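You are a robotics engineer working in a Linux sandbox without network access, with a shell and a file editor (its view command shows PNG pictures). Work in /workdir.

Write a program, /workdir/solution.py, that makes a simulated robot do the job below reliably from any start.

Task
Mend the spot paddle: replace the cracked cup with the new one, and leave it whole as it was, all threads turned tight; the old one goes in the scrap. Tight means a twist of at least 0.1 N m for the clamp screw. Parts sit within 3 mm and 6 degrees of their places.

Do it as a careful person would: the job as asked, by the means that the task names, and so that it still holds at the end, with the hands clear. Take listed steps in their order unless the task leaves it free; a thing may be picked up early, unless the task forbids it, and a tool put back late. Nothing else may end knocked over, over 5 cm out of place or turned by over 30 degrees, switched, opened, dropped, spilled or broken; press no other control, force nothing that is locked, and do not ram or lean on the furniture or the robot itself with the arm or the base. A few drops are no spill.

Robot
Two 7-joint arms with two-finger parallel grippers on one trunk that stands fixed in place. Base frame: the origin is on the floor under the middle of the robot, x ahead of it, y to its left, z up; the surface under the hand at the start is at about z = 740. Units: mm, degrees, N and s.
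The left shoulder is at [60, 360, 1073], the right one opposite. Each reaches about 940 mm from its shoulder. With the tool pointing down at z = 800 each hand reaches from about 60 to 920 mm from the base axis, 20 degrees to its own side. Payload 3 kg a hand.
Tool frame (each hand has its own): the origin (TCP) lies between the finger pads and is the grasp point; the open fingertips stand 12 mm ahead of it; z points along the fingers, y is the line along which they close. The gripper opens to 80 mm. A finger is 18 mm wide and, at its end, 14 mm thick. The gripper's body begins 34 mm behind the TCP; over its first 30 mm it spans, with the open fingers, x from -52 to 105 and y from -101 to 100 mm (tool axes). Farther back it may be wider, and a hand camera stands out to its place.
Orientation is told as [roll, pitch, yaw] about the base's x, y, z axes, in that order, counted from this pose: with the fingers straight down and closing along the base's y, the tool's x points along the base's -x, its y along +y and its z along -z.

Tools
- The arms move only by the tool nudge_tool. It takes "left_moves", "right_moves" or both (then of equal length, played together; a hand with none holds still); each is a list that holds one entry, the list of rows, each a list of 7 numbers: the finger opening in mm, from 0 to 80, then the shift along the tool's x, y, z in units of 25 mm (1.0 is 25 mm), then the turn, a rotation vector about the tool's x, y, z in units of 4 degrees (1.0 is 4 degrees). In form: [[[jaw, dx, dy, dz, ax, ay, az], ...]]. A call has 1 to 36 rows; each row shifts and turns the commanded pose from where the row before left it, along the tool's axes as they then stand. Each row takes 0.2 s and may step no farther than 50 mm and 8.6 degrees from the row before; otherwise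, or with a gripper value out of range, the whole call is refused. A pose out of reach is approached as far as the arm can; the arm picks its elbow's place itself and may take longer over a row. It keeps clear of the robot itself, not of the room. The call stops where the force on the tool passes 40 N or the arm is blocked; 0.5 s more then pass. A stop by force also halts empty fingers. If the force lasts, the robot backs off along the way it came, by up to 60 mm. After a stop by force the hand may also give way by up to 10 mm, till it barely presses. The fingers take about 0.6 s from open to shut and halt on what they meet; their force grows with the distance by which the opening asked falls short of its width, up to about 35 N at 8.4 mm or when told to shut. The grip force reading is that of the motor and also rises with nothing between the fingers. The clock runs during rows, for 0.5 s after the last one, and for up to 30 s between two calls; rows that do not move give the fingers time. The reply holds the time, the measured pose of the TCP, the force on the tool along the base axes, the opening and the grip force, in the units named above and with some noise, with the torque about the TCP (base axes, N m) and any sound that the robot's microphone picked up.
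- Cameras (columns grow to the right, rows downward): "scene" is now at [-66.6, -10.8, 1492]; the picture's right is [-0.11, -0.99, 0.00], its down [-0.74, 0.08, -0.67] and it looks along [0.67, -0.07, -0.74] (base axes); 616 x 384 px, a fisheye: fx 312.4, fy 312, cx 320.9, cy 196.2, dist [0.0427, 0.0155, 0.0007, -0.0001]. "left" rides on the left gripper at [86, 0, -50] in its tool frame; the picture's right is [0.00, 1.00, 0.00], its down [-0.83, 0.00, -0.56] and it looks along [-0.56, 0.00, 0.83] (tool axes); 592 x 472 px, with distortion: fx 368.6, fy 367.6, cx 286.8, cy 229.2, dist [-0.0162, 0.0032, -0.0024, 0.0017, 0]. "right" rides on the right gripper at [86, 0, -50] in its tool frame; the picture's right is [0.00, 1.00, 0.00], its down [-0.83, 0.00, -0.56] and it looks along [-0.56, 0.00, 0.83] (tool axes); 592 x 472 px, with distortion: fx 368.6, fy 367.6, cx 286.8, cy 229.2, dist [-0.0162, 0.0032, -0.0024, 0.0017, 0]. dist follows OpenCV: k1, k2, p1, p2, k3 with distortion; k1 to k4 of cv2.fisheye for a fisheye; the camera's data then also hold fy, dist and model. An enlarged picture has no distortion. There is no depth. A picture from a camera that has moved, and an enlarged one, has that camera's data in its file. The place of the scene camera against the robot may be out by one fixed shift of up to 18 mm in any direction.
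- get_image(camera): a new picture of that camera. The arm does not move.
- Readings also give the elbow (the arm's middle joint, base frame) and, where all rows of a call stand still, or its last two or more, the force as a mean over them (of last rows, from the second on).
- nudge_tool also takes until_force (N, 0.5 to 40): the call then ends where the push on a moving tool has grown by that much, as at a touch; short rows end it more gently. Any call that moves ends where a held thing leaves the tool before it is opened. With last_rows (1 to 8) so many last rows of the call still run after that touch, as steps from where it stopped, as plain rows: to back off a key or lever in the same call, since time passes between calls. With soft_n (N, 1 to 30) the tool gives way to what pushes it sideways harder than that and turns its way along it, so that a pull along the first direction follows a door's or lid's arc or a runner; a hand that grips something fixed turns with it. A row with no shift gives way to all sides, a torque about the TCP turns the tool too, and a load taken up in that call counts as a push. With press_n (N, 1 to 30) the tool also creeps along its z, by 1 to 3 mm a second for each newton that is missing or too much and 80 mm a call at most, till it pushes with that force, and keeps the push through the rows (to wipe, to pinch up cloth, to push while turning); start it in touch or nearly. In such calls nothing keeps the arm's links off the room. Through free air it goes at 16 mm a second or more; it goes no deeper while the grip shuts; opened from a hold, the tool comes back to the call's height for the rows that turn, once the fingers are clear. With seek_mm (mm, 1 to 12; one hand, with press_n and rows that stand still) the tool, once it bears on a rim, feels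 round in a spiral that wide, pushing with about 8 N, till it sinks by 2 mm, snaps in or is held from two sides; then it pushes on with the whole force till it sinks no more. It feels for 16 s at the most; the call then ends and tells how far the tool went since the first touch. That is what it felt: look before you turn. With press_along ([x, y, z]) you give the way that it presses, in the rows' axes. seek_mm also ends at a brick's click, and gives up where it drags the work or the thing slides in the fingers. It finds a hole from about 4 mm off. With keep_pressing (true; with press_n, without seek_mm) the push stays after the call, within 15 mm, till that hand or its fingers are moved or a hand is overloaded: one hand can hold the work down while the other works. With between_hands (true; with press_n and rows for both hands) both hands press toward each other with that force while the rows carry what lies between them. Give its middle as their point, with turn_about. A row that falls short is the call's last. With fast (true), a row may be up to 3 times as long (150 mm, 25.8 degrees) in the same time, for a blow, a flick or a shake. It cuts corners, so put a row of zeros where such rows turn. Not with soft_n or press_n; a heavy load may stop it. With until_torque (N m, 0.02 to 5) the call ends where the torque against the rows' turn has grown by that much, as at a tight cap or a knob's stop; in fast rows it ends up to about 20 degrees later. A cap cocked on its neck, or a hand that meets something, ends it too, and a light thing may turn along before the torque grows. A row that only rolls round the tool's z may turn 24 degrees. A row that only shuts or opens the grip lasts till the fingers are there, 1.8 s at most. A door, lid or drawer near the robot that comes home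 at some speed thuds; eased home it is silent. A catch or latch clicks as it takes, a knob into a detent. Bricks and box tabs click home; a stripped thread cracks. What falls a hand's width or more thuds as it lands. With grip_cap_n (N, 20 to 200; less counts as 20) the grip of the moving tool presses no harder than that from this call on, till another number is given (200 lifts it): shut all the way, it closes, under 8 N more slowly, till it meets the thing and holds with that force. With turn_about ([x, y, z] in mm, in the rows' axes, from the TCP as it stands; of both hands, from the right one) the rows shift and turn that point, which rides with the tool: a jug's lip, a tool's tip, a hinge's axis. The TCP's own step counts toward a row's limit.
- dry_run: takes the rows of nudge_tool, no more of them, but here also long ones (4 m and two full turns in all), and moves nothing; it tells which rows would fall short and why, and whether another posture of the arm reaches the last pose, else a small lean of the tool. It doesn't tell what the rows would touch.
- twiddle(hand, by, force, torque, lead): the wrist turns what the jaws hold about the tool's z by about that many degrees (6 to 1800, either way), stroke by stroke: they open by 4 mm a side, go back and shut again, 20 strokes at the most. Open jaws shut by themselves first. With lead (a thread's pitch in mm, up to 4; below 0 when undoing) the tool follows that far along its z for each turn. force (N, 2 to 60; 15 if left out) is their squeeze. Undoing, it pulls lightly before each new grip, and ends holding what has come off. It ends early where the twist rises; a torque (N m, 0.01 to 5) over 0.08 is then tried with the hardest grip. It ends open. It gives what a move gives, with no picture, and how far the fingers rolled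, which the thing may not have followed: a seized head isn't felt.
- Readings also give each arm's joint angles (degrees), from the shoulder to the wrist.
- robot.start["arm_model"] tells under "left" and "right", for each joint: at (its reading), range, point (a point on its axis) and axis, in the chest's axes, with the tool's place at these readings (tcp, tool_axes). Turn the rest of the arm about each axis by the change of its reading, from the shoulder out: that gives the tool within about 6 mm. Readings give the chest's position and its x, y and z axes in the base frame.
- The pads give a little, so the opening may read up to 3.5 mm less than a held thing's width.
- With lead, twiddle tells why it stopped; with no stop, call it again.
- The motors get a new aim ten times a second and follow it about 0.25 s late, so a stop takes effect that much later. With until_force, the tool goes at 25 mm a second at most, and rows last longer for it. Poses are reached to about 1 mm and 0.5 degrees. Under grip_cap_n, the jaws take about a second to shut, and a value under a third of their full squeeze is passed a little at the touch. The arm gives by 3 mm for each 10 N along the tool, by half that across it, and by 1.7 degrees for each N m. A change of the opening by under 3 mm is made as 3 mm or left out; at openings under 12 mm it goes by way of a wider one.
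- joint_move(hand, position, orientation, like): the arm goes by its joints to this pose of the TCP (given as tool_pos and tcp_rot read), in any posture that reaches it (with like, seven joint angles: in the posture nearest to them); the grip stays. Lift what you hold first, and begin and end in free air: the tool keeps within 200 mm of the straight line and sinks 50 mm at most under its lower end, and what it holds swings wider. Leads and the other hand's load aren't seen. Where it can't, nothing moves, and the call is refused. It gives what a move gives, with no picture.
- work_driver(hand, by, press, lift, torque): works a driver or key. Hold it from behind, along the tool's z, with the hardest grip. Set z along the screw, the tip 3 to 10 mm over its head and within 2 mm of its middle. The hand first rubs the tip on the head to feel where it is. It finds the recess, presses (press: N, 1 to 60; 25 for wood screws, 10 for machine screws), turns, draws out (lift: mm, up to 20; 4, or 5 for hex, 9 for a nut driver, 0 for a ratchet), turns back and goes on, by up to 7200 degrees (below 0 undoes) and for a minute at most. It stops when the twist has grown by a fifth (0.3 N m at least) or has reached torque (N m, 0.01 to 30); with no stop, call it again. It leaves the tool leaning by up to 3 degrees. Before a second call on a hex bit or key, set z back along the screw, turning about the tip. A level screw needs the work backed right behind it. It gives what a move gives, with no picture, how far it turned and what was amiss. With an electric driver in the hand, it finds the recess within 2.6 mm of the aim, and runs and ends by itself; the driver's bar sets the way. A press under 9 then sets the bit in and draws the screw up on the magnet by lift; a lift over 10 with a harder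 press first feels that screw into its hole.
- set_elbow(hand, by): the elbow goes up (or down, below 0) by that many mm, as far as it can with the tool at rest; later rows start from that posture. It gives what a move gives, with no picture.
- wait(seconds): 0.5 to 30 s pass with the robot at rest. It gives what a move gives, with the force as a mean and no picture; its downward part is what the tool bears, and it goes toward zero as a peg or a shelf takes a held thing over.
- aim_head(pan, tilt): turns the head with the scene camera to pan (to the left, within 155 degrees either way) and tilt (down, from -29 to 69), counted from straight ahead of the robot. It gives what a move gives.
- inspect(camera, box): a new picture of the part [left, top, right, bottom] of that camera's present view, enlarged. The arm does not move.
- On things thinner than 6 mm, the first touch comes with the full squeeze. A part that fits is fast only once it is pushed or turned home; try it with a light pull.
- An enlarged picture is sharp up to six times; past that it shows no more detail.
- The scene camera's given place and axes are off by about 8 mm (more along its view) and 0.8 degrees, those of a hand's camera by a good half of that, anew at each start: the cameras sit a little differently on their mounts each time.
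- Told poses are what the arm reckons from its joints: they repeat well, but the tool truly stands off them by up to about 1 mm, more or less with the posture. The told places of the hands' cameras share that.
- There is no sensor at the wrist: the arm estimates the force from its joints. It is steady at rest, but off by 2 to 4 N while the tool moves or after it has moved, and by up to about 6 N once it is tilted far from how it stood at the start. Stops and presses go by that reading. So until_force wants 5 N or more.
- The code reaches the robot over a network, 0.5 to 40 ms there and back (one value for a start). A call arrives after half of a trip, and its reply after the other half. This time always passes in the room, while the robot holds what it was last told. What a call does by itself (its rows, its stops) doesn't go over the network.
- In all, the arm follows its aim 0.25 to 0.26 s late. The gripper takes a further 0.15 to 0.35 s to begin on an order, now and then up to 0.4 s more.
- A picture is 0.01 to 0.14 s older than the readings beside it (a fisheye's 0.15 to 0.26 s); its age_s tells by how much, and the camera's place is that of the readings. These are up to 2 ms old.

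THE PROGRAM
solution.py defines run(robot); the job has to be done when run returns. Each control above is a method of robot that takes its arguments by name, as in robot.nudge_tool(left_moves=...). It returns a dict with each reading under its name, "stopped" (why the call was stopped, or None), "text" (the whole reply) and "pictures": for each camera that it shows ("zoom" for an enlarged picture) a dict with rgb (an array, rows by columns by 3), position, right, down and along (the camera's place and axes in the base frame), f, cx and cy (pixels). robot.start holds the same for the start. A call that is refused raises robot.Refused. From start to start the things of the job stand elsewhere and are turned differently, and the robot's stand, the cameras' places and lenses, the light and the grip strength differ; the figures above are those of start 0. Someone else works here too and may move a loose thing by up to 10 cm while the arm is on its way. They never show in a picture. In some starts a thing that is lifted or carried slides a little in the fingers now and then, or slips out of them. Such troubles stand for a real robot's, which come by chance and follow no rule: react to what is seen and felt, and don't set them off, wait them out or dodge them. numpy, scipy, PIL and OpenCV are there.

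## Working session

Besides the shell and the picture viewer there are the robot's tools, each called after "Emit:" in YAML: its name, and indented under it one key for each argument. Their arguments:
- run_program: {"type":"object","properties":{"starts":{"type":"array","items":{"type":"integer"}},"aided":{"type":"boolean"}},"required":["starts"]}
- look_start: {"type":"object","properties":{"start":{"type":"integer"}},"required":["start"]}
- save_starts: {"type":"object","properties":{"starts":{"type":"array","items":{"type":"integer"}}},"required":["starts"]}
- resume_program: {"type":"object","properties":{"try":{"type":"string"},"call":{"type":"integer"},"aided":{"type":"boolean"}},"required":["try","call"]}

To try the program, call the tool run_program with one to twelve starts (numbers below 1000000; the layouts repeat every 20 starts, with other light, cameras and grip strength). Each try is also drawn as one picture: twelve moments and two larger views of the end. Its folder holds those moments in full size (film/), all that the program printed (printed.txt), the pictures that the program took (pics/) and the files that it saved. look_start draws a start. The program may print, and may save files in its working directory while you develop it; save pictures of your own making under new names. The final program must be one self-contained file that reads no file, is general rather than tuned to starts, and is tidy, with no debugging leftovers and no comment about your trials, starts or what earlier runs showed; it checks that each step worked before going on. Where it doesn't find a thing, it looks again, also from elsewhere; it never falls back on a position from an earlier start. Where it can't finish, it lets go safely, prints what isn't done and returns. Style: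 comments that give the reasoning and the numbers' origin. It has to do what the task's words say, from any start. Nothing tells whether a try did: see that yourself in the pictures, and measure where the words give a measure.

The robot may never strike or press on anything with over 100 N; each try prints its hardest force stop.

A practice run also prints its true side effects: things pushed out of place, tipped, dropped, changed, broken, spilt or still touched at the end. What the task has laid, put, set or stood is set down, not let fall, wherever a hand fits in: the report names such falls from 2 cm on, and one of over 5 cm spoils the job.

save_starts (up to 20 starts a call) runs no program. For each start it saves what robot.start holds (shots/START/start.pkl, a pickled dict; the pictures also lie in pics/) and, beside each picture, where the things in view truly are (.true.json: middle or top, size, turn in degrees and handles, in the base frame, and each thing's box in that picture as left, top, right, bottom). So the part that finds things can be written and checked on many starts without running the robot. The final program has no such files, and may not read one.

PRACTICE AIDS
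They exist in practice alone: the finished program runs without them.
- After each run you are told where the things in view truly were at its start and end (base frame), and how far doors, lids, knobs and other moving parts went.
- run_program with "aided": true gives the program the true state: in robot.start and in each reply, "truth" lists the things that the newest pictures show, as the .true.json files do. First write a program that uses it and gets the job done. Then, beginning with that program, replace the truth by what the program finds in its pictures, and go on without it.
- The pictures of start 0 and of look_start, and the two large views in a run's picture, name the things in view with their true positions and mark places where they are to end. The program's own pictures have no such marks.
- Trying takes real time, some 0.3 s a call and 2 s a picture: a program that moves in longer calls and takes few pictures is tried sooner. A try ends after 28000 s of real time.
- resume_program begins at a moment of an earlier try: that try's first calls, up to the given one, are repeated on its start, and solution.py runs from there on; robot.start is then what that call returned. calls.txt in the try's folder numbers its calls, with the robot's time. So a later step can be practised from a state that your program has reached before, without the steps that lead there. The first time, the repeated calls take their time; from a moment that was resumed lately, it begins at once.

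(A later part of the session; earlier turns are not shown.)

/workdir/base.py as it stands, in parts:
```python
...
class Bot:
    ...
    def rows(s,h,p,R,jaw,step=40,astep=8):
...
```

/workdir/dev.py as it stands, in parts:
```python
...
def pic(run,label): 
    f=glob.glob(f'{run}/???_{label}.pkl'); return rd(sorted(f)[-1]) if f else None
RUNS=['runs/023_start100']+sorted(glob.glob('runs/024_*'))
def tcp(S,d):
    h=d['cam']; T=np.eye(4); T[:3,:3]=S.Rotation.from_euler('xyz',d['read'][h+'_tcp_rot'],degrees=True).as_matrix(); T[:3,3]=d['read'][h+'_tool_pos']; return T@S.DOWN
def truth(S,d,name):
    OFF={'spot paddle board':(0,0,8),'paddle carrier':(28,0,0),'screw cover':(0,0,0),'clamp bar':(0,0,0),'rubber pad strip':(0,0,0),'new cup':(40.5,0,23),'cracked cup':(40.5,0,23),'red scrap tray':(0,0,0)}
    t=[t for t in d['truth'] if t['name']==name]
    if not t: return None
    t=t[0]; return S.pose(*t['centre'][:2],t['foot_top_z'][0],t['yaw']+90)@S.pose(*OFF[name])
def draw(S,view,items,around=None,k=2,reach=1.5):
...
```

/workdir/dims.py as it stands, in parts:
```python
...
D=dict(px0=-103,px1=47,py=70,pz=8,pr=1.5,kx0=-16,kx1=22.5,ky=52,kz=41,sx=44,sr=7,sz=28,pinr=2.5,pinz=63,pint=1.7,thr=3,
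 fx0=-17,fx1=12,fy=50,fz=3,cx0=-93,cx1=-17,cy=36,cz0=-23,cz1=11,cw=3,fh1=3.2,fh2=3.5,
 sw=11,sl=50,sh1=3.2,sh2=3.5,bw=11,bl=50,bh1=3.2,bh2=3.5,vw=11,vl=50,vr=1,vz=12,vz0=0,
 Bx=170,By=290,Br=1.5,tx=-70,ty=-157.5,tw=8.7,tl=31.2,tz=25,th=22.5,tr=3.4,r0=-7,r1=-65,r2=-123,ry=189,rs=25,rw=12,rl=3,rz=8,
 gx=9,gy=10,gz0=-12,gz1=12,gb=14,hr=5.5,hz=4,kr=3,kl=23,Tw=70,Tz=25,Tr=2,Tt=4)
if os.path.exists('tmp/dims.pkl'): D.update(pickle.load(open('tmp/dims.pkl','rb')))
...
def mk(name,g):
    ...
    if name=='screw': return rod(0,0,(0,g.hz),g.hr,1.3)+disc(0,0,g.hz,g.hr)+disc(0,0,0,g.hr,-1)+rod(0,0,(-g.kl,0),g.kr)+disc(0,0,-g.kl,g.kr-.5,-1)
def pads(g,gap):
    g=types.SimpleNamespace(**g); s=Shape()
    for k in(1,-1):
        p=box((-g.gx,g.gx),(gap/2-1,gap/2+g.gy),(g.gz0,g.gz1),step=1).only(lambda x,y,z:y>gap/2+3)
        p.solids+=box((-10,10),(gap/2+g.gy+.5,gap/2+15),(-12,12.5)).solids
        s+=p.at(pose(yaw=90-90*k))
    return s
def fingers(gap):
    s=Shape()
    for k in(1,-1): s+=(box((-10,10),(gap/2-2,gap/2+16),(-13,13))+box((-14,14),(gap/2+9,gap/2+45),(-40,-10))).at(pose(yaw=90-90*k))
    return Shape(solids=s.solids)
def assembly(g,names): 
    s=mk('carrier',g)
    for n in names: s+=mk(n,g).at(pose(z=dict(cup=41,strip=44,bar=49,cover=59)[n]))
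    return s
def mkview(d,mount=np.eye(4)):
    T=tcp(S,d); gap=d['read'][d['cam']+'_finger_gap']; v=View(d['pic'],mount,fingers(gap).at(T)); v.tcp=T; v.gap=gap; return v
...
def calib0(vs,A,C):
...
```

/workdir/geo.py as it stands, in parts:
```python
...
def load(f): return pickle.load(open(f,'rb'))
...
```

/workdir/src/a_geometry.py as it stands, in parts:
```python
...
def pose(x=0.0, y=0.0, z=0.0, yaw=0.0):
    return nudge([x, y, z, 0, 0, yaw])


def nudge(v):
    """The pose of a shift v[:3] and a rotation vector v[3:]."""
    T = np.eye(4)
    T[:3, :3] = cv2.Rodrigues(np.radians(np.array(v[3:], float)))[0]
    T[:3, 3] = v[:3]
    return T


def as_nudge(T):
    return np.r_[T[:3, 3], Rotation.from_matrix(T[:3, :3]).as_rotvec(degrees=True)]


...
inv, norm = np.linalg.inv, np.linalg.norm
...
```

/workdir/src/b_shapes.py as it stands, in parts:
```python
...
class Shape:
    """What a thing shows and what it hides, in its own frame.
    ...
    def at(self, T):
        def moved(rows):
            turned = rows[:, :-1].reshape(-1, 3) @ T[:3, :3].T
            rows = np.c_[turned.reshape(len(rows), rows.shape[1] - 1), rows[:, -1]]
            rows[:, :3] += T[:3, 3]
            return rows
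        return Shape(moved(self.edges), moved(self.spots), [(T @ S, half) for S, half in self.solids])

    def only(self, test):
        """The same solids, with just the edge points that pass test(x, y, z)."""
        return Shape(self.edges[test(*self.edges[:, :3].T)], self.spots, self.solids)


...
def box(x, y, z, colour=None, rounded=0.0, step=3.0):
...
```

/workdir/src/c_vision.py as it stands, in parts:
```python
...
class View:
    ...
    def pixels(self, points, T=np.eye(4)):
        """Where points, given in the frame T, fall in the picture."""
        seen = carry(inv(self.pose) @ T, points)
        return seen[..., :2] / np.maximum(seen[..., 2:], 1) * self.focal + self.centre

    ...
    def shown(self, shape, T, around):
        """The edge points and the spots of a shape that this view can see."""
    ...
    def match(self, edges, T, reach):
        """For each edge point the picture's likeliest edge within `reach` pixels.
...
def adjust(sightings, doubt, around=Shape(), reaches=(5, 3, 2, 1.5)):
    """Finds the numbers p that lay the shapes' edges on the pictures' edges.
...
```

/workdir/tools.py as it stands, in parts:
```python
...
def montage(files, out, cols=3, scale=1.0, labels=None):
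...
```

View /workdir/tmp/a.png

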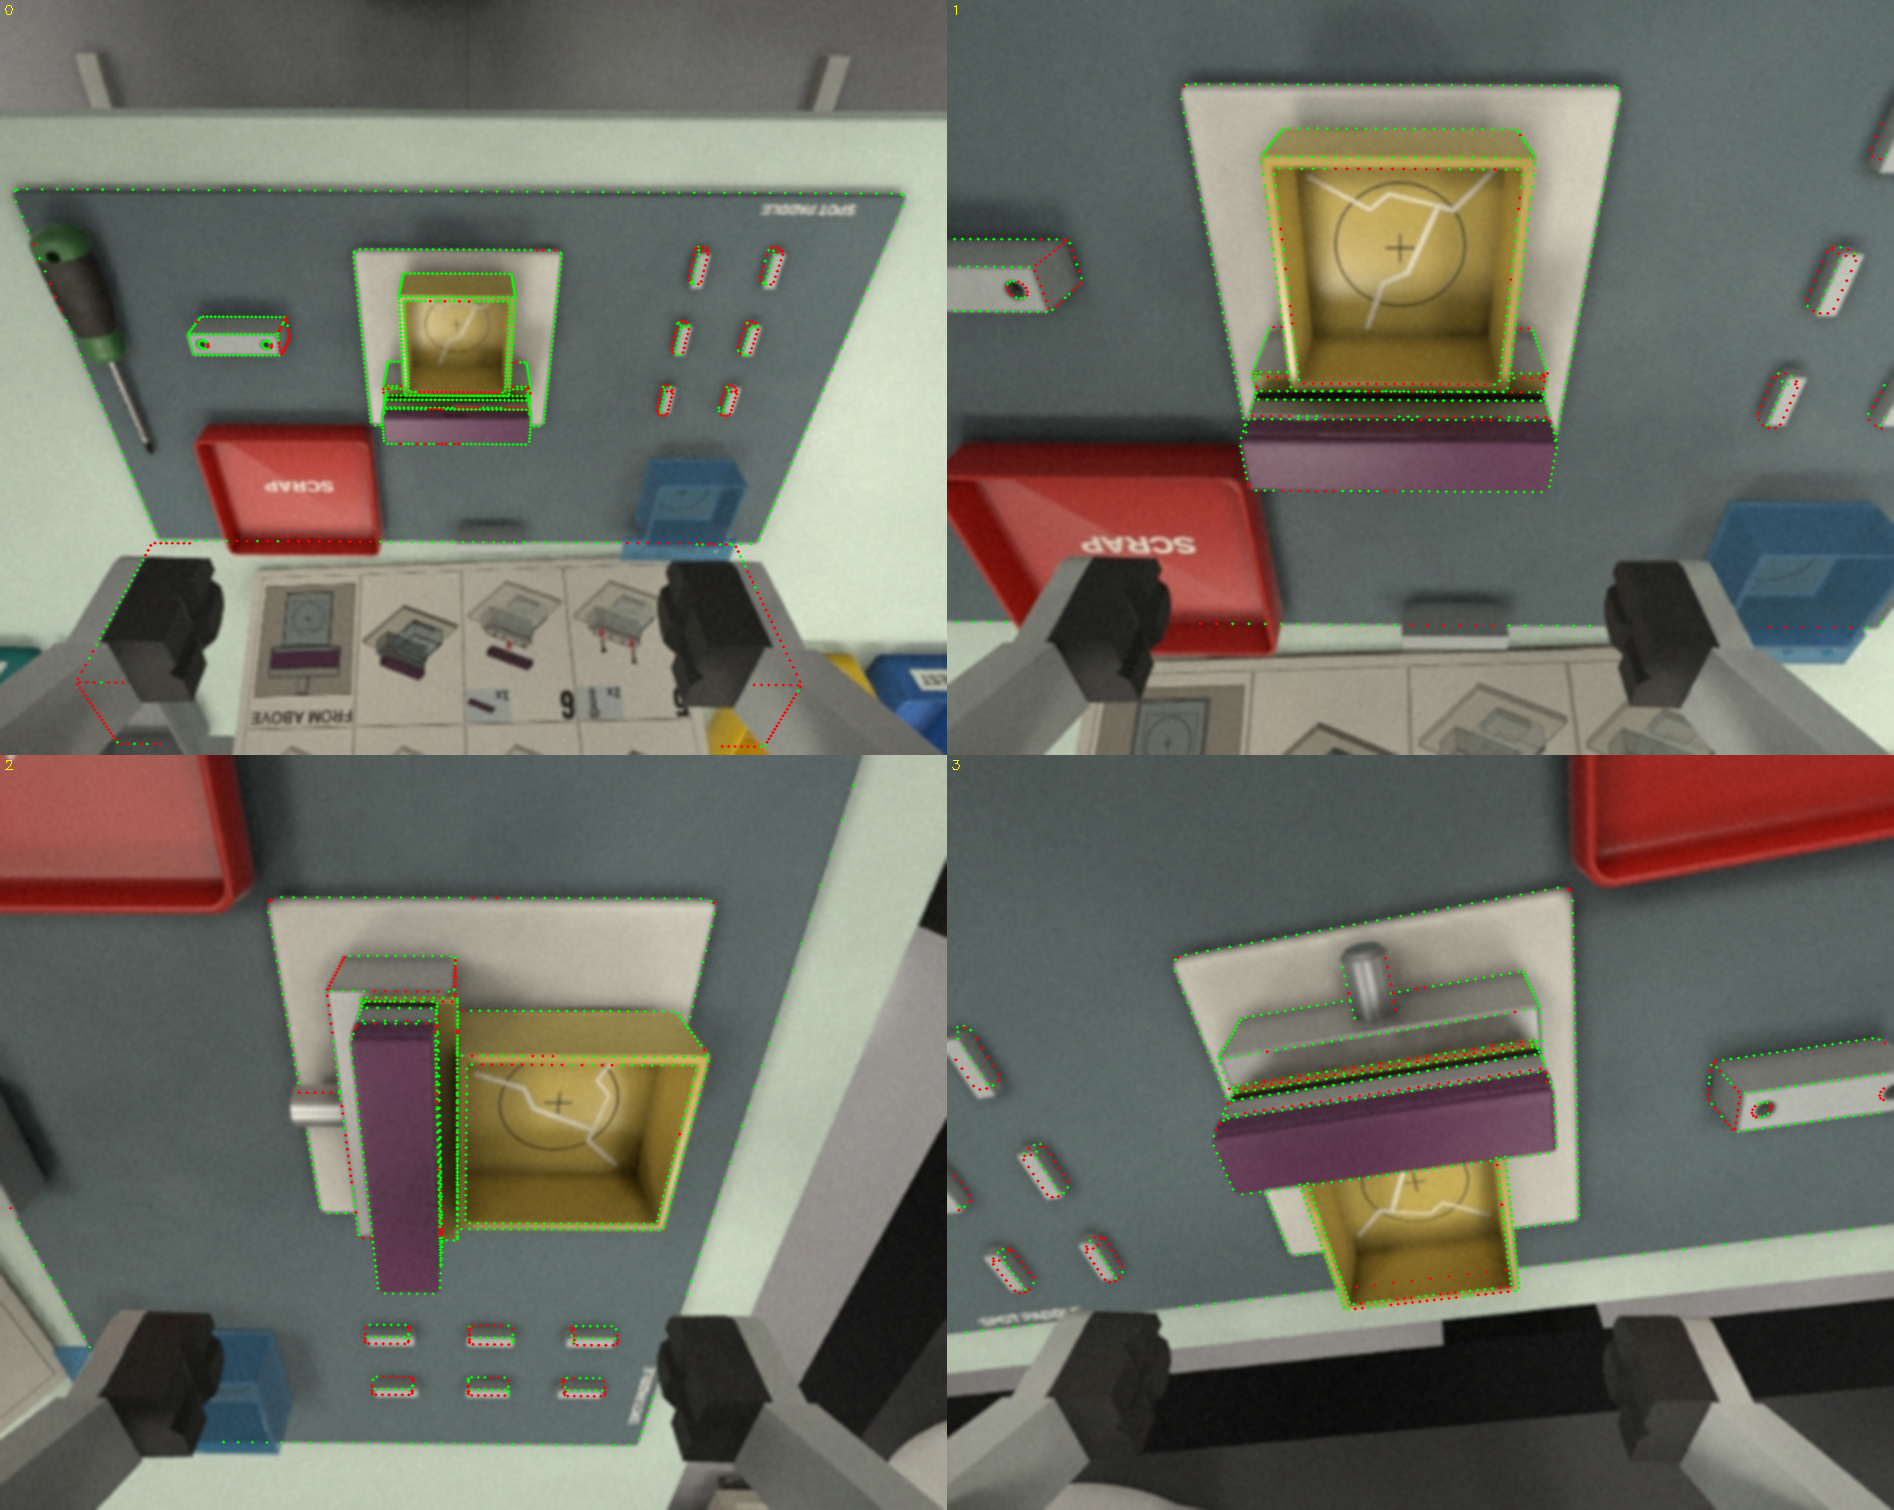

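```bash
cd /workdir; python3 - <<'E'
s=open('dims.py').read()
s=s.replace("gx=9,gy=10,gz0=-12,gz1=12,gb=14","gx=8,gx0=-8,gy=7,gy0=7,gz0=-7,gz1=9")
s=s.replace("""p=box((-g.gx,g.gx),(gap/2-1,gap/2+g.gy),(g.gz0,g.gz1),step=1).only(lambda x,y,z:y>gap/2+3)
        p.solids+=box((-10,10),(gap/2+g.gy+.5,gap/2+15),(-12,12.5)).solids
        s+=p.at(pose(yaw=90-90*k))""","""y0,y1=k*(gap/2+2.2),k*(gap/2+g.gy-.5); yb=k*(gap/2+g.gy)
        for a,b in(((g.gx,y0,g.gz1),(g.gx,y1,g.gz1)),((g.gx,y0,g.gz0),(g.gx,y1,g.gz0)),((g.gx0,y0,g.gz0),(g.gx0,y1,g.gz0)),((g.gx,yb,g.gz0+1),(g.gx,yb,g.gz1-1)),((g.gx0+1,yb,g.gz0),(g.gx-2,yb,g.gz0))):
            a,b=np.array(a),np.array(b); s+=Shape([np.r_[a+t*(b-a),(b-a)/norm(b-a),1,0,-1,1,0,-1,0] for t in np.linspace(0,1,10)])""")
open('dims.py','w').write(s)
E
cat > cal0.py <<'E'
from dims import *
A=assembly(D,['cup','strip','bar','cover']); B=mk('board',D); out={}
for run in RUNS:
  for h in('right','left'):
    ds=[pic(run,f'cal{k}_{h}') for k in 'ABCD']; vs=[mkview(d) for d in ds]
    C=truth(S,ds[1],'screw cover')@pose(z=-59); C0=C
    M,C=calib0(vs,A,C)
    def wh(v,T,k): return lambda p: v.pose@inv(v.pose@nudge(p[:6]))@T@pose(*p[k:k+4])
    sg=[(v,A,wh(v,C,6)) for v in vs]+[(v,B,wh(v,C@pose(30),10)) for v in vs]
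    p,sup=adjust(sg,[4,4,4,.5,.5,.5,3,3,1,1,3,3,1,1],reaches=(5,4,3,2,1.5)); M=M@nudge(p[:6]); C=C@pose(*p[6:10]); out[run,h]=M,C0
    print(run,h,as_nudge(M).round(2),as_nudge(inv(C0)@C).round(2)[[0,1,2,5]],np.round(sup,2),[round(v.grain,1) for v in vs[:1]])
pickle.dump(out,open('tmp/cal0.pkl','wb'))
ims=[]
for run in RUNS[:2]:
  for k in 'FG':
    d=pic(run,f'cal{k}_right'); v=mkview(d,out[run,'right'][0]); v.hiding=Shape(); ims.append(draw(S,v,[(pads(D,v.gap),v.tcp)],k=1))
montage(ims,'tmp/a.png',4,.8)
E
python3 cal0.py
```

```text
runs/023_start100 right [ 4.47 -1.25 -7.17  0.31 -0.37 -0.07] [ 1.21 -0.59  0.04 -0.4 ] [0.91 0.83 0.86 0.81 0.66 0.48 0.6  0.55] [1.3]
runs/023_start100 left [ 3.94  1.94 -3.47  0.27  0.26 -0.26] [-0.84 -0.7   0.04 -0.32] [0.87 0.86 0.88 0.78 0.67 0.51 0.86 0.71] [1.4]
runs/024_start101 right [-2.62 -0.29  1.39  0.11 -0.29 -0.16] [ 0.86 -0.12  0.13 -0.08] [0.96 0.9  0.9  0.84 0.77 0.58 0.64 0.57] [1.3]
runs/024_start101 left [ 4.18  1.71  5.16 -0.28  0.23 -0.05] [-0.65 -0.71  0.22 -0.26] [0.94 0.92 0.88 0.83 0.73 0.55 0.89 0.75] [1.2]
runs/024_start102 right [ 2.27 -0.88 -2.24 -0.3  -0.19  0.4 ] [ 1.07 -0.48  0.01 -0.11] [0.88 0.86 0.82 0.87 0.73 0.47 0.68 0.58] [1.0]
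runs/024_start102 left [ 0.75 -3.99  3.9   0.02 -0.05  0.27] [-0.08 -0.86  0.52 -0.5 ] [0.86 0.83 0.8  0.79 0.69 0.59 0.92 0.74] [1.0]
runs/024_start103 right [  2.6   -2.29 -10.93   0.2    0.24   0.12] [ 0.02  1.76 -0.18  0.14] [0.96 0.91 0.86 0.82 0.74 0.54 0.63 0.53] [1.5]
runs/024_start103 left [-1.45 -3.89 -0.2  -0.05  0.34  0.25] [0.28 1.06 0.19 0.25] [0.93 0.91 0.83 0.83 0.77 0.61 0.89 0.74] [1.2]
runs/024_start104 right [ 0.46 -1.67  2.58 -0.41  0.28  0.43] [1.17 0.91 0.22 0.11] [0.94 0.91 0.86 0.8  0.73 0.59 0.65 0.61] [0.7]
runs/024_start104 left [ 4.36 -0.2   7.35 -0.03  0.05  0.62] [ 0.55 -1.79  0.23 -0.71] [0.92 0.6  0.55 0.58 0.61 0.55 0.75 0.62] [1.6]
runs/024_start105 right [-1.88  2.2   3.75 -0.21  0.76 -0.19] [-0.89 -0.49  0.18  0.09] [0.96 0.88 0.89 0.89 0.79 0.52 0.7  0.62] [0.8]
runs/024_start105 left [-0.88 -2.12 -0.44 -0.6   0.13 -0.1 ] [-0.91  0.19  0.14 -0.19] [0.88 0.8  0.85 0.77 0.7  0.64 0.8  0.69] [0.6]
runs/024_start106 right [-5.61  1.55  4.89 -0.22  0.47 -0.64] [ 0.51 -0.04  0.17  0.06] [0.92 0.89 0.79 0.78 0.72 0.61 0.64 0.62] [1.5]
runs/024_start106 left [ 0.38 10.51 -1.1  -0.12  0.35 -0.18] [0.33 0.03 0.22 0.16] [0.92 0.91 0.82 0.78 0.73 0.47 0.76 0.75] [1.5]
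runs/024_start107 right [ 0.3   0.06 -3.24 -0.2   0.46 -0.13] [ 1.54  0.61 -0.05  0.05] [0.96 0.8  0.85 0.87 0.75 0.52 0.64 0.53] [1.2]
runs/024_start107 left [ 1.29 -1.52  3.36  0.67 -0.73  0.77] [ 0.88 -0.68  0.48 -0.16] [0.95 0.79 0.88 0.85 0.67 0.64 0.89 0.77] [0.8]
runs/024_start108 right [-1.38 -0.82 -4.07 -0.33  0.72 -1.04] [ 0.08 -0.52 -0.04  1.22] [0.79 0.43 0.66 0.65 0.72 0.39 0.59 0.5 ] [0.8]
runs/024_start108 left [ 2.27 -0.01 -1.06 -0.05  0.44 -0.39] [-1.03 -0.09  0.02  0.13] [0.94 0.87 0.88 0.85 0.78 0.55 0.89 0.76] [1.2]
runs/024_start109 right [ 0.67  3.97  6.65 -0.18 -0.17 -0.23] [-1.05  1.08  0.23  0.07] [0.93 0.84 0.87 0.76 0.72 0.64 0.32 0.64] [0.7]
runs/024_start109 left [ 0.06  5.34  5.18 -0.08 -0.05 -0.34] [-0.23  1.    0.08  0.08] [0.95 0.87 0.88 0.84 0.84 0.63 0.83 0.79] [0.8]
runs/024_start110 right [-2.15 -7.77 -9.61 -0.81  0.54 -0.36] [ 0.73  2.19 -0.58  0.44] [0.89 0.46 0.6  0.61 0.66 0.36 0.55 0.53] [1.3]
runs/024_start110 left [-3.14  0.88 -3.87 -0.15  0.28  0.24] [-0.26  0.58  0.18 -0.1 ] [0.87 0.84 0.85 0.79 0.69 0.6  0.81 0.7 ] [0.8]
runs/024_start111 right [-9.4   4.69 -2.41  0.11  0.59 -0.62] [-0.56  1.86 -0.76  0.75] [0.65 0.42 0.54 0.6  0.46 0.38 0.31 0.55] [1.0]
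runs/024_start111 left [-4.42 -0.25  1.8  -0.12 -0.07 -0.09] [-0.3   0.53 -0.06  0.2 ] [0.85 0.84 0.85 0.75 0.67 0.67 0.86 0.7 ] [1.5]
runs/024_start112 right [ 2.03  4.75 -1.39 -0.16  0.73 -0.1 ] [-0.42 -2.08 -0.28  0.2 ] [0.94 0.91 0.85 0.77 0.71 0.69 0.51 0.65] [0.7]
runs/024_start112 left [ 1.29 -2.77  6.49  0.03  0.21 -0.43] [-0.73 -0.12  0.5   0.32] [0.95 0.88 0.91 0.77 0.76 0.58 0.92 0.63] [1.1]
```

View /workdir/tmp/a.png

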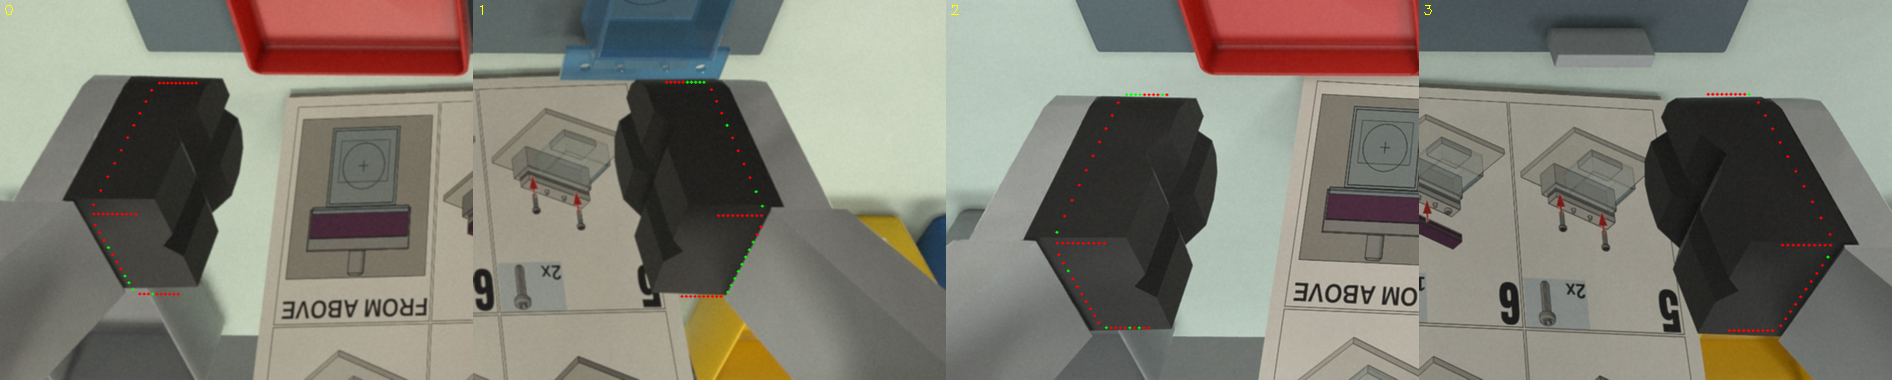

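```bash
cd /workdir; cat > ba.py <<'E'
from dims import *
def bundle(sight,blocks,free,reaches,D,sig=2.0):
    """sight: (view, builder(g), where(blocks)->T, [block names], around); blocks: name->(value,sigma)"""
    idx={};n=len(free)
    for k,(v,s) in blocks.items(): idx[k]=np.arange(n,n+len(v)); n+=len(v)
    D0=dict(D)
    for reach in reaches:
        cache={}
        H=np.zeros((n,n)); b=np.zeros(n); sup=[]; val={k:v[0] for k,v in blocks.items()}; rows=[]
        for view,build,where,names,around in sight:
            if build not in cache:
                s0=build(D); ds={}
                for j,k in enumerate(free):
                    s1=build({**D,k:D[k]+1e-3}); assert s1.edges.shape==s0.edges.shape,k
                    d=(s1.edges[:,:3]-s0.edges[:,:3])/1e-3
                    if abs(d).max()>1e-6: ds[j]=d
                s0.edges=np.c_[s0.edges,np.arange(len(s0.edges))]; cache[build]=s0,ds
            s0,ds=cache[build]; T=where(val); e=view.shown(s0,T,around)[0]; ii=e[:,13].astype(int)
            if len(e)<5: sup.append(0); continue
            f,ac,w=view.match(e,T,reach*max(1,view.focal[0]/600)); off=lambda P,T:np.sum((view.pixels(P,T)-f)*ac,1)/max(1,view.focal[0]/600); r=off(e[:,:3],T)
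            J=[];cols=[]
            for j,d in ds.items(): J.append((off(e[:,:3]+.01*d[ii],T)-r)/.01); cols.append(j)
            for k in names:
                for j in range(len(val[k])):
                    v=val[k].copy(); v[j]+=.01; J.append((off(e[:,:3],where({**val,k:v}))-r)/.01); cols.append(idx[k][j])
            rows.append((np.array(J).T,np.array(cols),r,w)); sup.append(np.mean((abs(r)<1)&(w>.1)))
        x=np.r_[[D[k]-D0[k] for k in free],np.concatenate([v[0] for v in blocks.values()])]; sg=np.r_[[sig]*len(free),np.concatenate([v[1] for v in blocks.values()])]
        dx=np.zeros(n)
        for it in range(3):
            H=np.diag(sg**-2.); b=x/sg**2
            for J,c,r,w in rows:
                t=w/(1+((r+J@dx[c])/(.3*reach))**2)**2/1.5**2; H[np.ix_(c,c)]+=J.T*t@J; b[c]+=J.T*t@r
            dx=-np.linalg.solve(H,b)
        for j,k in enumerate(free): D[k]+=dx[j]
        for k in blocks: blocks[k][0][:]+=dx[idx[k]]
        print(reach,np.mean(sup).round(3),flush=True)
    sd=np.sqrt(np.diag(np.linalg.inv(H)))
    print(' '.join(f'{k}={D[k]:.2f}({sd[j]:.2f})' for j,k in enumerate(free)))
    return sup
E
cat > ba1.py <<'E'
from ba import *
cal=pickle.load(open('tmp/cal0.pkl','rb')); D.update(gy=8.5,gz0=-6.2,gx0=-7.5,sx=46,sr=6.5,rz=12,rl=2.5,rw=11)
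bad=[('104','left'),('108','right'),('110','right'),('111','right')]
bA=lambda g:assembly(g,['cup','strip','bar','cover']); bB=lambda g:mk('board',g); bP=lambda g:pads(g,80)
sight=[];blocks={}
for (run,h),(M,C) in cal.items():
    if (run[-3:],h) in bad or run[-3:]>'107': continue
    m='m'+run+h; blocks[m]=np.zeros(6),np.array([4,4,4,.5,.5,.5]); blocks['c'+run+h]=np.zeros(4),np.array([1,1,.3,.15]); blocks['b'+run+h]=np.zeros(4),np.array([.01,.01,.01,.01])
    for k in 'ABCDFG':
        d=pic(run,f'cal{k}_{h}'); v=mkview(d,M)
        if k in 'FG':
            v.hiding=Shape(); sight.append((v,bP,lambda x,v=v,m=m:v.pose@inv(v.pose@nudge(x[m]))@v.tcp,[m],Shape())); continue
        e='e'+run+h+k; blocks[e]=np.zeros(6),np.array([.5,.5,.5,.08,.08,.08])
        for b,off in((bA,0),(bB,30)):
            sight.append((v,b,lambda x,v=v,m=m,e=e,c='c'+run+h,C=C,off=off:v.pose@inv(v.tcp@nudge(x[e])@inv(v.tcp)@v.pose@nudge(x[m]))@C@pose(*x[c])@pose(off),[m,e,'c'+run+h],Shape()))
free='px0 px1 py pz pr kx0 kx1 ky sr sz fx0 fx1 cx0 cx1 cy cw cz0 cz1 vw vl vr vz vz0 Bx By Br tx ty tw tl tz th tr r0 r1 r2 ry rs rw rl rz gx gx0 gy gz0 gz1'.split()
sup=bundle(sight,blocks,free,(5,4,3,3,2,2,1.5,1.5),D)
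pickle.dump(D,open('tmp/dims.pkl','wb'))
E=np.array([v[0] for k,v in blocks.items() if k[0]=='e']); print(E.std(0).round(2))
print(np.array([v[0] for k,v in blocks.items() if k[0]=='c']).round(2))
print(np.array([as_nudge(cal[k][0]@nudge(blocks['m'+k[0]+k[1]][0])) for k in cal if 'm'+k[0]+k[1] in blocks]).round(2))
val={k:v[0] for k,v in blocks.items()}
montage([draw(S,s[0],[(s[1](D),s[2](val))],k=1) for s in [sight[i] for i in(8,9,18,19,3,5,7,15)]],'tmp/a.png',4,.8); print(np.round(sup[:20],2))
E
time python3 ba1.py
```

```text
5 0.393
4 0.729
3 0.81
3 0.809
2 0.818
2 0.812
1.5 0.812
1.5 0.807
px0=-102.92(0.09) px1=46.97(0.07) py=69.92(0.07) pz=8.09(0.11) pr=3.34(0.26) kx0=-14.98(0.07) kx1=22.79(0.04) ky=51.95(0.05) sr=7.59(0.10) sz=25.94(0.44) fx0=-17.28(0.05) fx1=11.00(0.04) cx0=-92.87(0.06) cx1=-17.23(0.04) cy=35.95(0.03) cw=2.81(0.02) cz0=-22.52(0.13) cz1=10.44(0.06) vw=10.94(0.05) vl=49.84(0.07) vr=0.11(0.30) vz=10.60(0.16) vz0=-0.29(0.18) Bx=170.66(0.15) By=290.71(0.23) Br=4.83(0.32) tx=-69.98(0.05) ty=-157.44(0.11) tw=8.56(0.03) tl=31.09(0.06) tz=24.28(0.07) th=22.51(0.07) tr=3.33(0.05) r0=-7.26(0.14) r1=-64.88(0.18) r2=-122.40(0.15) ry=190.44(0.12) rs=25.02(0.04) rw=10.38(0.09) rl=3.89(0.04) rz=6.91(0.09) gx=8.41(0.83) gx0=-7.47(1.02) gy=8.22(0.52) gz0=-5.31(0.49) gz1=9.76(0.64)
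[0.16 0.19 0.18 0.04 0.03 0.01]
[[ 0.96 -0.41  0.07 -0.11]
 [-0.6  -0.52  0.18 -0.06]
 [ 0.88 -0.28 -0.06 -0.04]
 [-0.49 -0.55 -0.04 -0.  ]
 [ 1.17 -0.6  -0.13  0.02]
 [ 0.03 -0.69  0.05 -0.13]
 [-0.04  1.48  0.03 -0.  ]
 [ 0.19  0.8  -0.25  0.04]
 [ 1.32  0.59  0.2   0.05]
 [-0.67 -0.58  0.18  0.07]
 [-0.86  0.2  -0.04  0.01]
 [ 0.52 -0.06 -0.08 -0.01]
 [ 0.53  0.04 -0.02 -0.01]
 [ 1.45  0.32 -0.16  0.1 ]
 [ 0.71 -0.71  0.23  0.02]]
[[ 4.69 -1.13 -5.96  0.35 -0.32 -0.34]
 [ 3.52  1.3  -2.62  0.12  0.38 -0.44]
 [-2.37 -0.97  2.95  0.08 -0.31 -0.19]
 [ 3.86  1.18  6.47 -0.3   0.33 -0.25]
 [ 1.99 -1.76 -0.98 -0.35 -0.17  0.28]
 [-0.35 -4.4   5.56 -0.03  0.23 -0.02]
 [ 2.96 -2.25 -9.66  0.23  0.17  0.26]
 [-1.24 -4.34  1.36 -0.01  0.26  0.46]
 [ 0.19 -2.    3.65 -0.43  0.26  0.49]
 [-1.72  2.02  5.   -0.22  0.7  -0.19]
 [-1.7  -2.33  0.98 -0.57  0.26 -0.27]
 [-5.26  0.62  6.38 -0.33  0.42 -0.56]
 [ 0.25  9.07  0.18 -0.39  0.39 -0.01]
 [ 0.14 -0.68 -1.62 -0.23  0.45 -0.19]
 [ 0.68 -2.24  5.05  0.55 -0.63  0.61]]
[0.94 0.79 0.9  0.82 0.9  0.69 0.88 0.85 0.62 0.56 0.93 0.8  0.88 0.78
 0.93 0.87 0.84 0.88 0.5  0.62]
real	0m43.425s
user	0m41.615s
sys	0m0.349s
```

View /workdir/tmp/a.png

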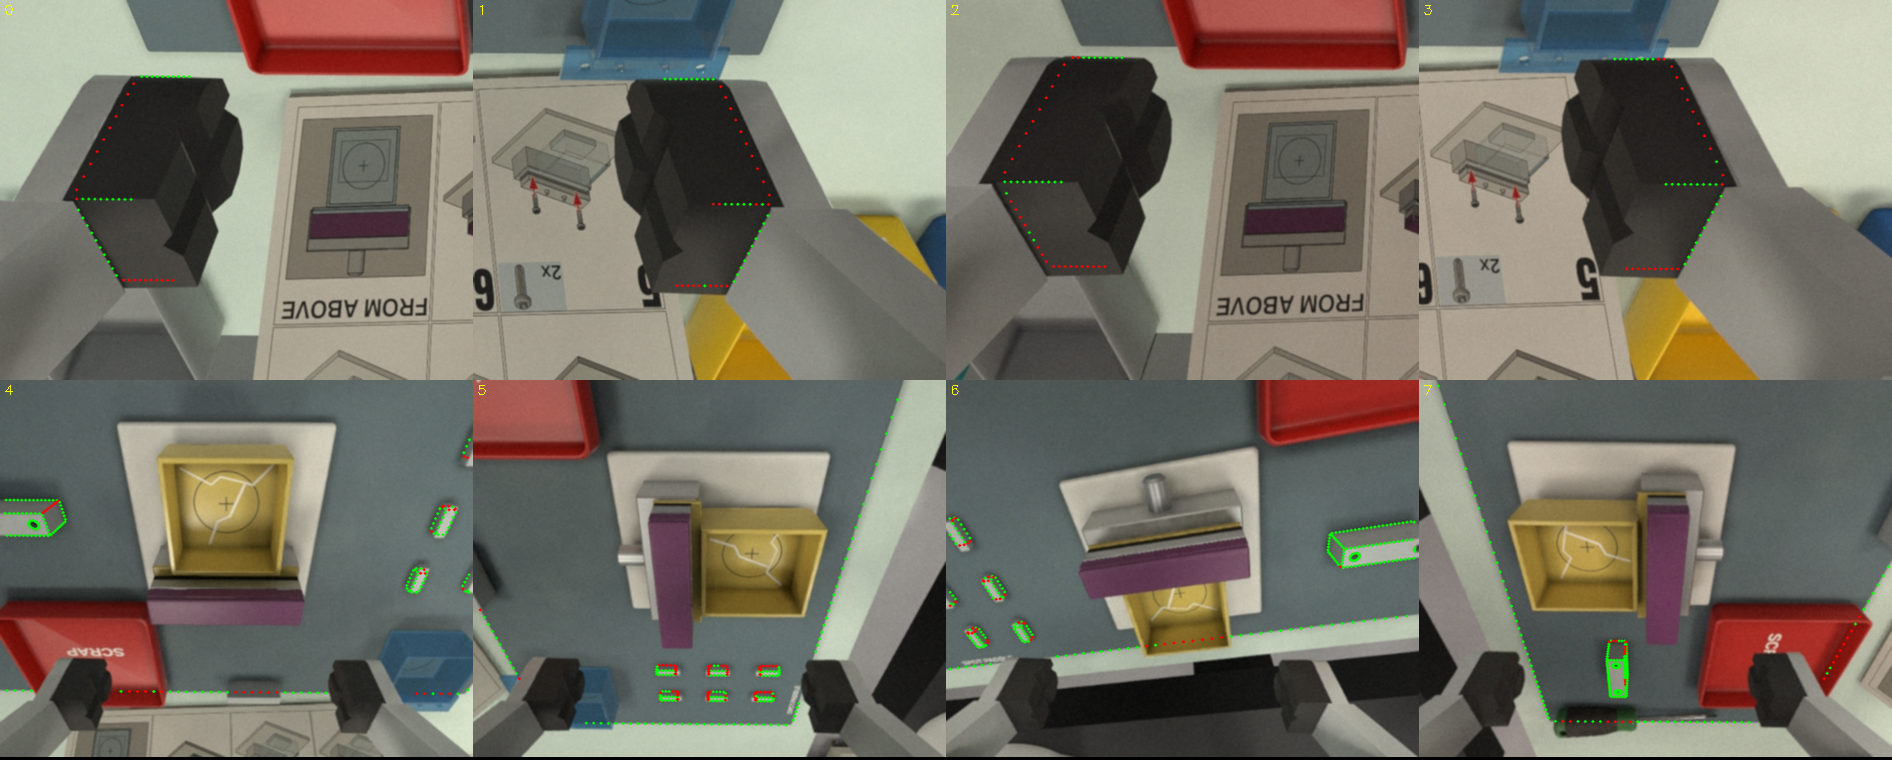

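```bash
cd /workdir; python3 - <<'E'
s=open('dims.py').read()
a=s.index("def pads(g,gap):"); b=s.index("def fingers")
s=s[:a]+'''for k,v in dict(ax=8.8,ay=9.3,az=10,bx=8.8,by=9.5,bz=-5.3,ex=-9,ey=8.2,ez=-5.3,hy=8.2,qy=13.2,qy2=14).items(): D.setdefault(k,v)
def pads(g,gap):
    g=types.SimpleNamespace(**g); s=Shape()
    A,B,E,Hh=map(np.array,((g.ax,g.ay,g.az),(g.bx,g.by,g.bz),(g.ex,g.ey,g.ez),(g.bx,g.hy,g.bz)))
    Y=lambda P,y:np.array([P[0],y,P[2]])
    for k in(1,-1):
        for a,b in((A,B),(Y(A,1.5),Y(A,12.5)),(Y(B,2),Y(B,8)),(Y(E,1.5),Y(E,7.5)),(Hh,E)):
            a,b=[(P+[0,gap/2,0])*[1,k,1] for P in(a,b)]; s+=Shape([np.r_[a+t*(b-a),(b-a)/norm(b-a),1,0,-1,1,0,-1,0] for t in np.linspace(.1,.9,12)])
    return s
'''+s[b:]
open('dims.py','w').write(s)
s=open('ba1.py').read()
s=s.replace("D.update(gy=8.5,gz0=-6.2,gx0=-7.5,sx=46,sr=6.5,rz=12,rl=2.5,rw=11)","D.update(Bx=170,By=290,Br=3,cz0=-23,cz1=11,vz=12,vz0=0,vr=1,tz=25,rz=8)")
s=s.replace("""    for k in 'ABCDFG':""","""    for lab in(('un1hover','un-1hover','un1laid') if h=='right' else('coverhover','coverlaid','barlaid')):
        d=pic(run,lab); v=mkview(d,M); v.hiding=Shape(); sight.append((v,lambda g,gap=v.gap:pads(g,gap),lambda x,v=v,m=m:v.pose@inv(v.pose@nudge(x[m]))@v.tcp,[m],Shape()))
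    for k in 'ABCDFG':""")
s=s.replace(" gx gx0 gy gz0 gz1"," ax ay az bx by bz ex ey ez hy").replace(" cz0 cz1 vw vl vr vz vz0 Bx By Br"," vw vl vr Br").replace(" tz th"," th").replace(" rl rz"," rl")
s=s.replace("(8,9,18,19,3,5,7,15)","(11,12,24,25,0,2,13,14)").replace("(5,4,3,3,2,2,1.5,1.5)","(5,4,4,3,3,2,2,1.5,1.5)")
open('ba1.py','w').write(s)
E
time python3 ba1.py
```

```text
Traceback (most recent call last):
  File "/workdir/ba1.py", line 10, in <module>
    d=pic(run,lab); v=mkview(d,M); v.hiding=Shape(); sight.append((v,lambda g,gap=v.gap:pads(g,gap),lambda x,v=v,m=m:v.pose@inv(v.pose@nudge(x[m]))@v.tcp,[m],Shape()))
                      ~~~~~~^^^^^
  File "/workdir/dims.py", line 50, in mkview
    T=tcp(S,d); gap=d['read'][d['cam']+'_finger_gap']; v=View(d['pic'],mount,fingers(gap).at(T)); v.tcp=T; v.gap=gap; return v
  File "/workdir/dev.py", line 12, in tcp
    h=d['cam']; T=np.eye(4); T[:3,:3]=S.Rotation.from_euler('xyz',d['read'][h+'_tcp_rot'],degrees=True).as_matrix(); T[:3,3]=d['read'][h+'_tool_pos']; return T@S.DOWN
      ~^^^^^^^
TypeError: 'NoneType' object is not subscriptable

real	0m5.085s
user	0m4.086s
sys	0m0.380s
```

View /workdir/tmp/a.png

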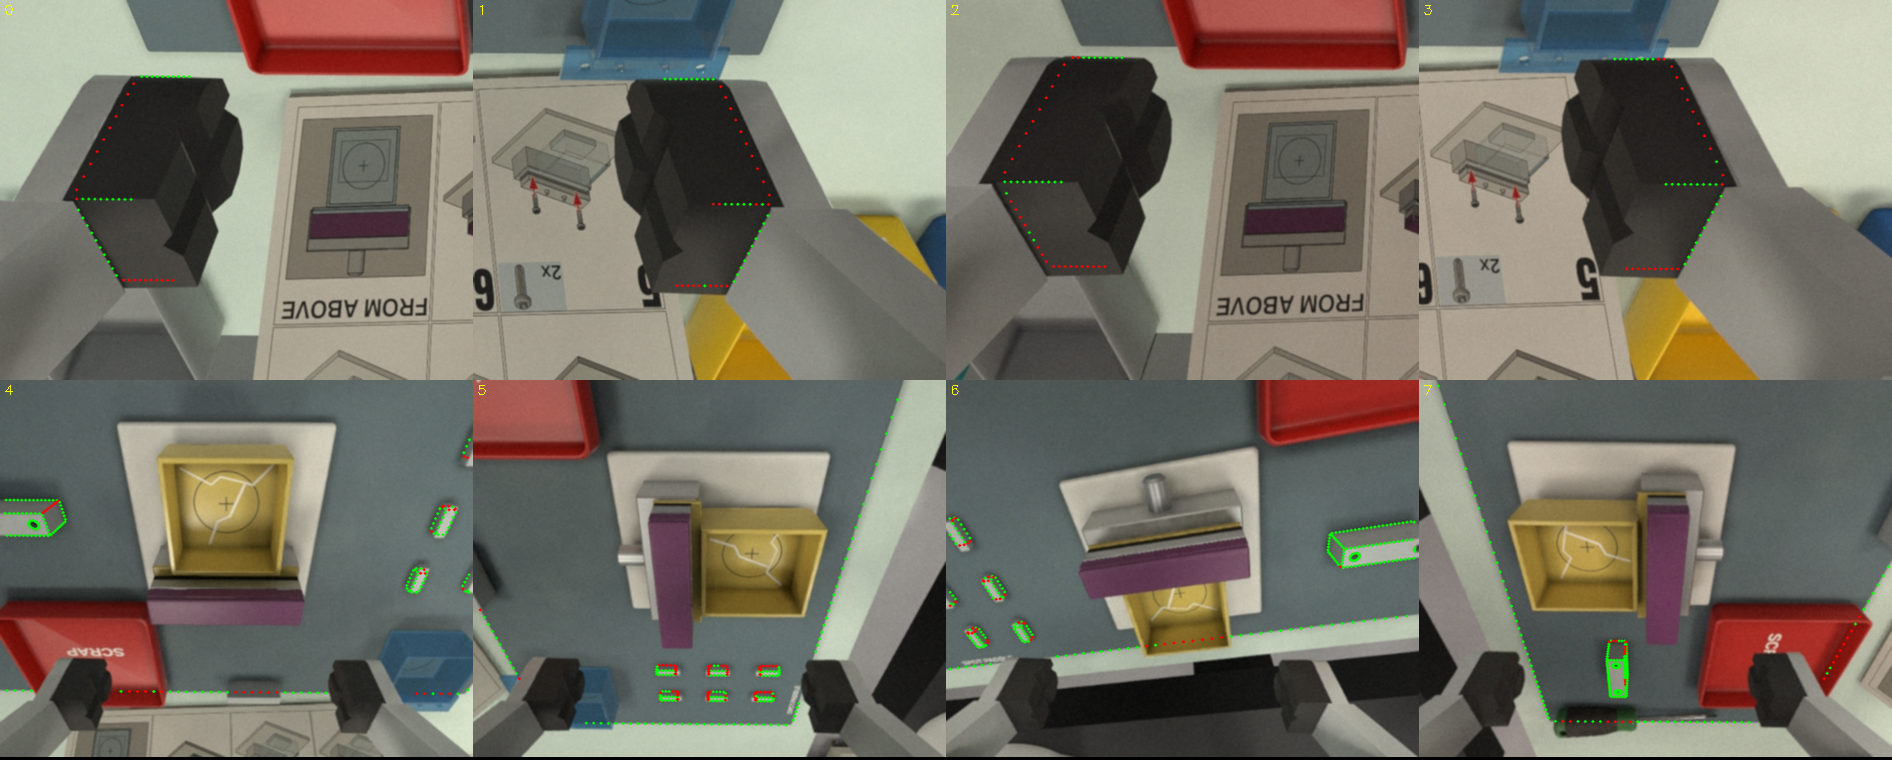

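```bash
cd /workdir; sed -i "s/'coverlaid','barlaid'/'coverlaid','barhover'/" ba1.py; time python3 ba1.py | grep -v "^ \[\|^\[\["
```

```text
5 0.366
4 0.609
4 0.648
3 0.678
3 0.682
2 0.696
2 0.697
1.5 0.7
1.5 0.693
px0=-103.14(0.08) px1=47.07(0.07) py=70.01(0.07) pz=8.64(0.10) pr=3.56(0.26) kx0=-15.04(0.07) kx1=22.99(0.04) ky=52.03(0.04) sr=7.99(0.10) sz=24.05(0.30) fx0=-17.29(0.05) fx1=10.89(0.04) cx0=-93.05(0.05) cx1=-17.26(0.04) cy=35.96(0.03) cw=2.75(0.02) vw=11.14(0.05) vl=50.17(0.06) vr=1.95(0.13) Br=2.31(0.15) tx=-70.06(0.05) ty=-157.49(0.08) tw=8.47(0.03) tl=31.09(0.07) th=22.55(0.07) tr=3.29(0.05) r0=-8.14(0.14) r1=-66.85(0.13) r2=-121.99(0.15) ry=190.11(0.08) rs=25.03(0.04) rw=10.92(0.09) rl=3.90(0.03) ax=7.82(0.24) ay=9.77(0.10) az=10.51(0.21) bx=7.85(0.20) by=9.78(0.08) bz=-4.95(0.17) ex=-10.21(0.36) ey=8.55(0.11) ez=-4.95(0.21) hy=8.58(0.08)
[0.19 0.27 0.2  0.04 0.03 0.01]
[0.53 0.38 0.53 0.92 0.77 0.84 0.71 0.89 0.76 0.83 0.74 0.23 0.3  0.36
 0.4  0.31 0.88 0.78 0.85 0.7 ]
real	1m29.817s
user	1m25.592s
sys	0m0.667s
```

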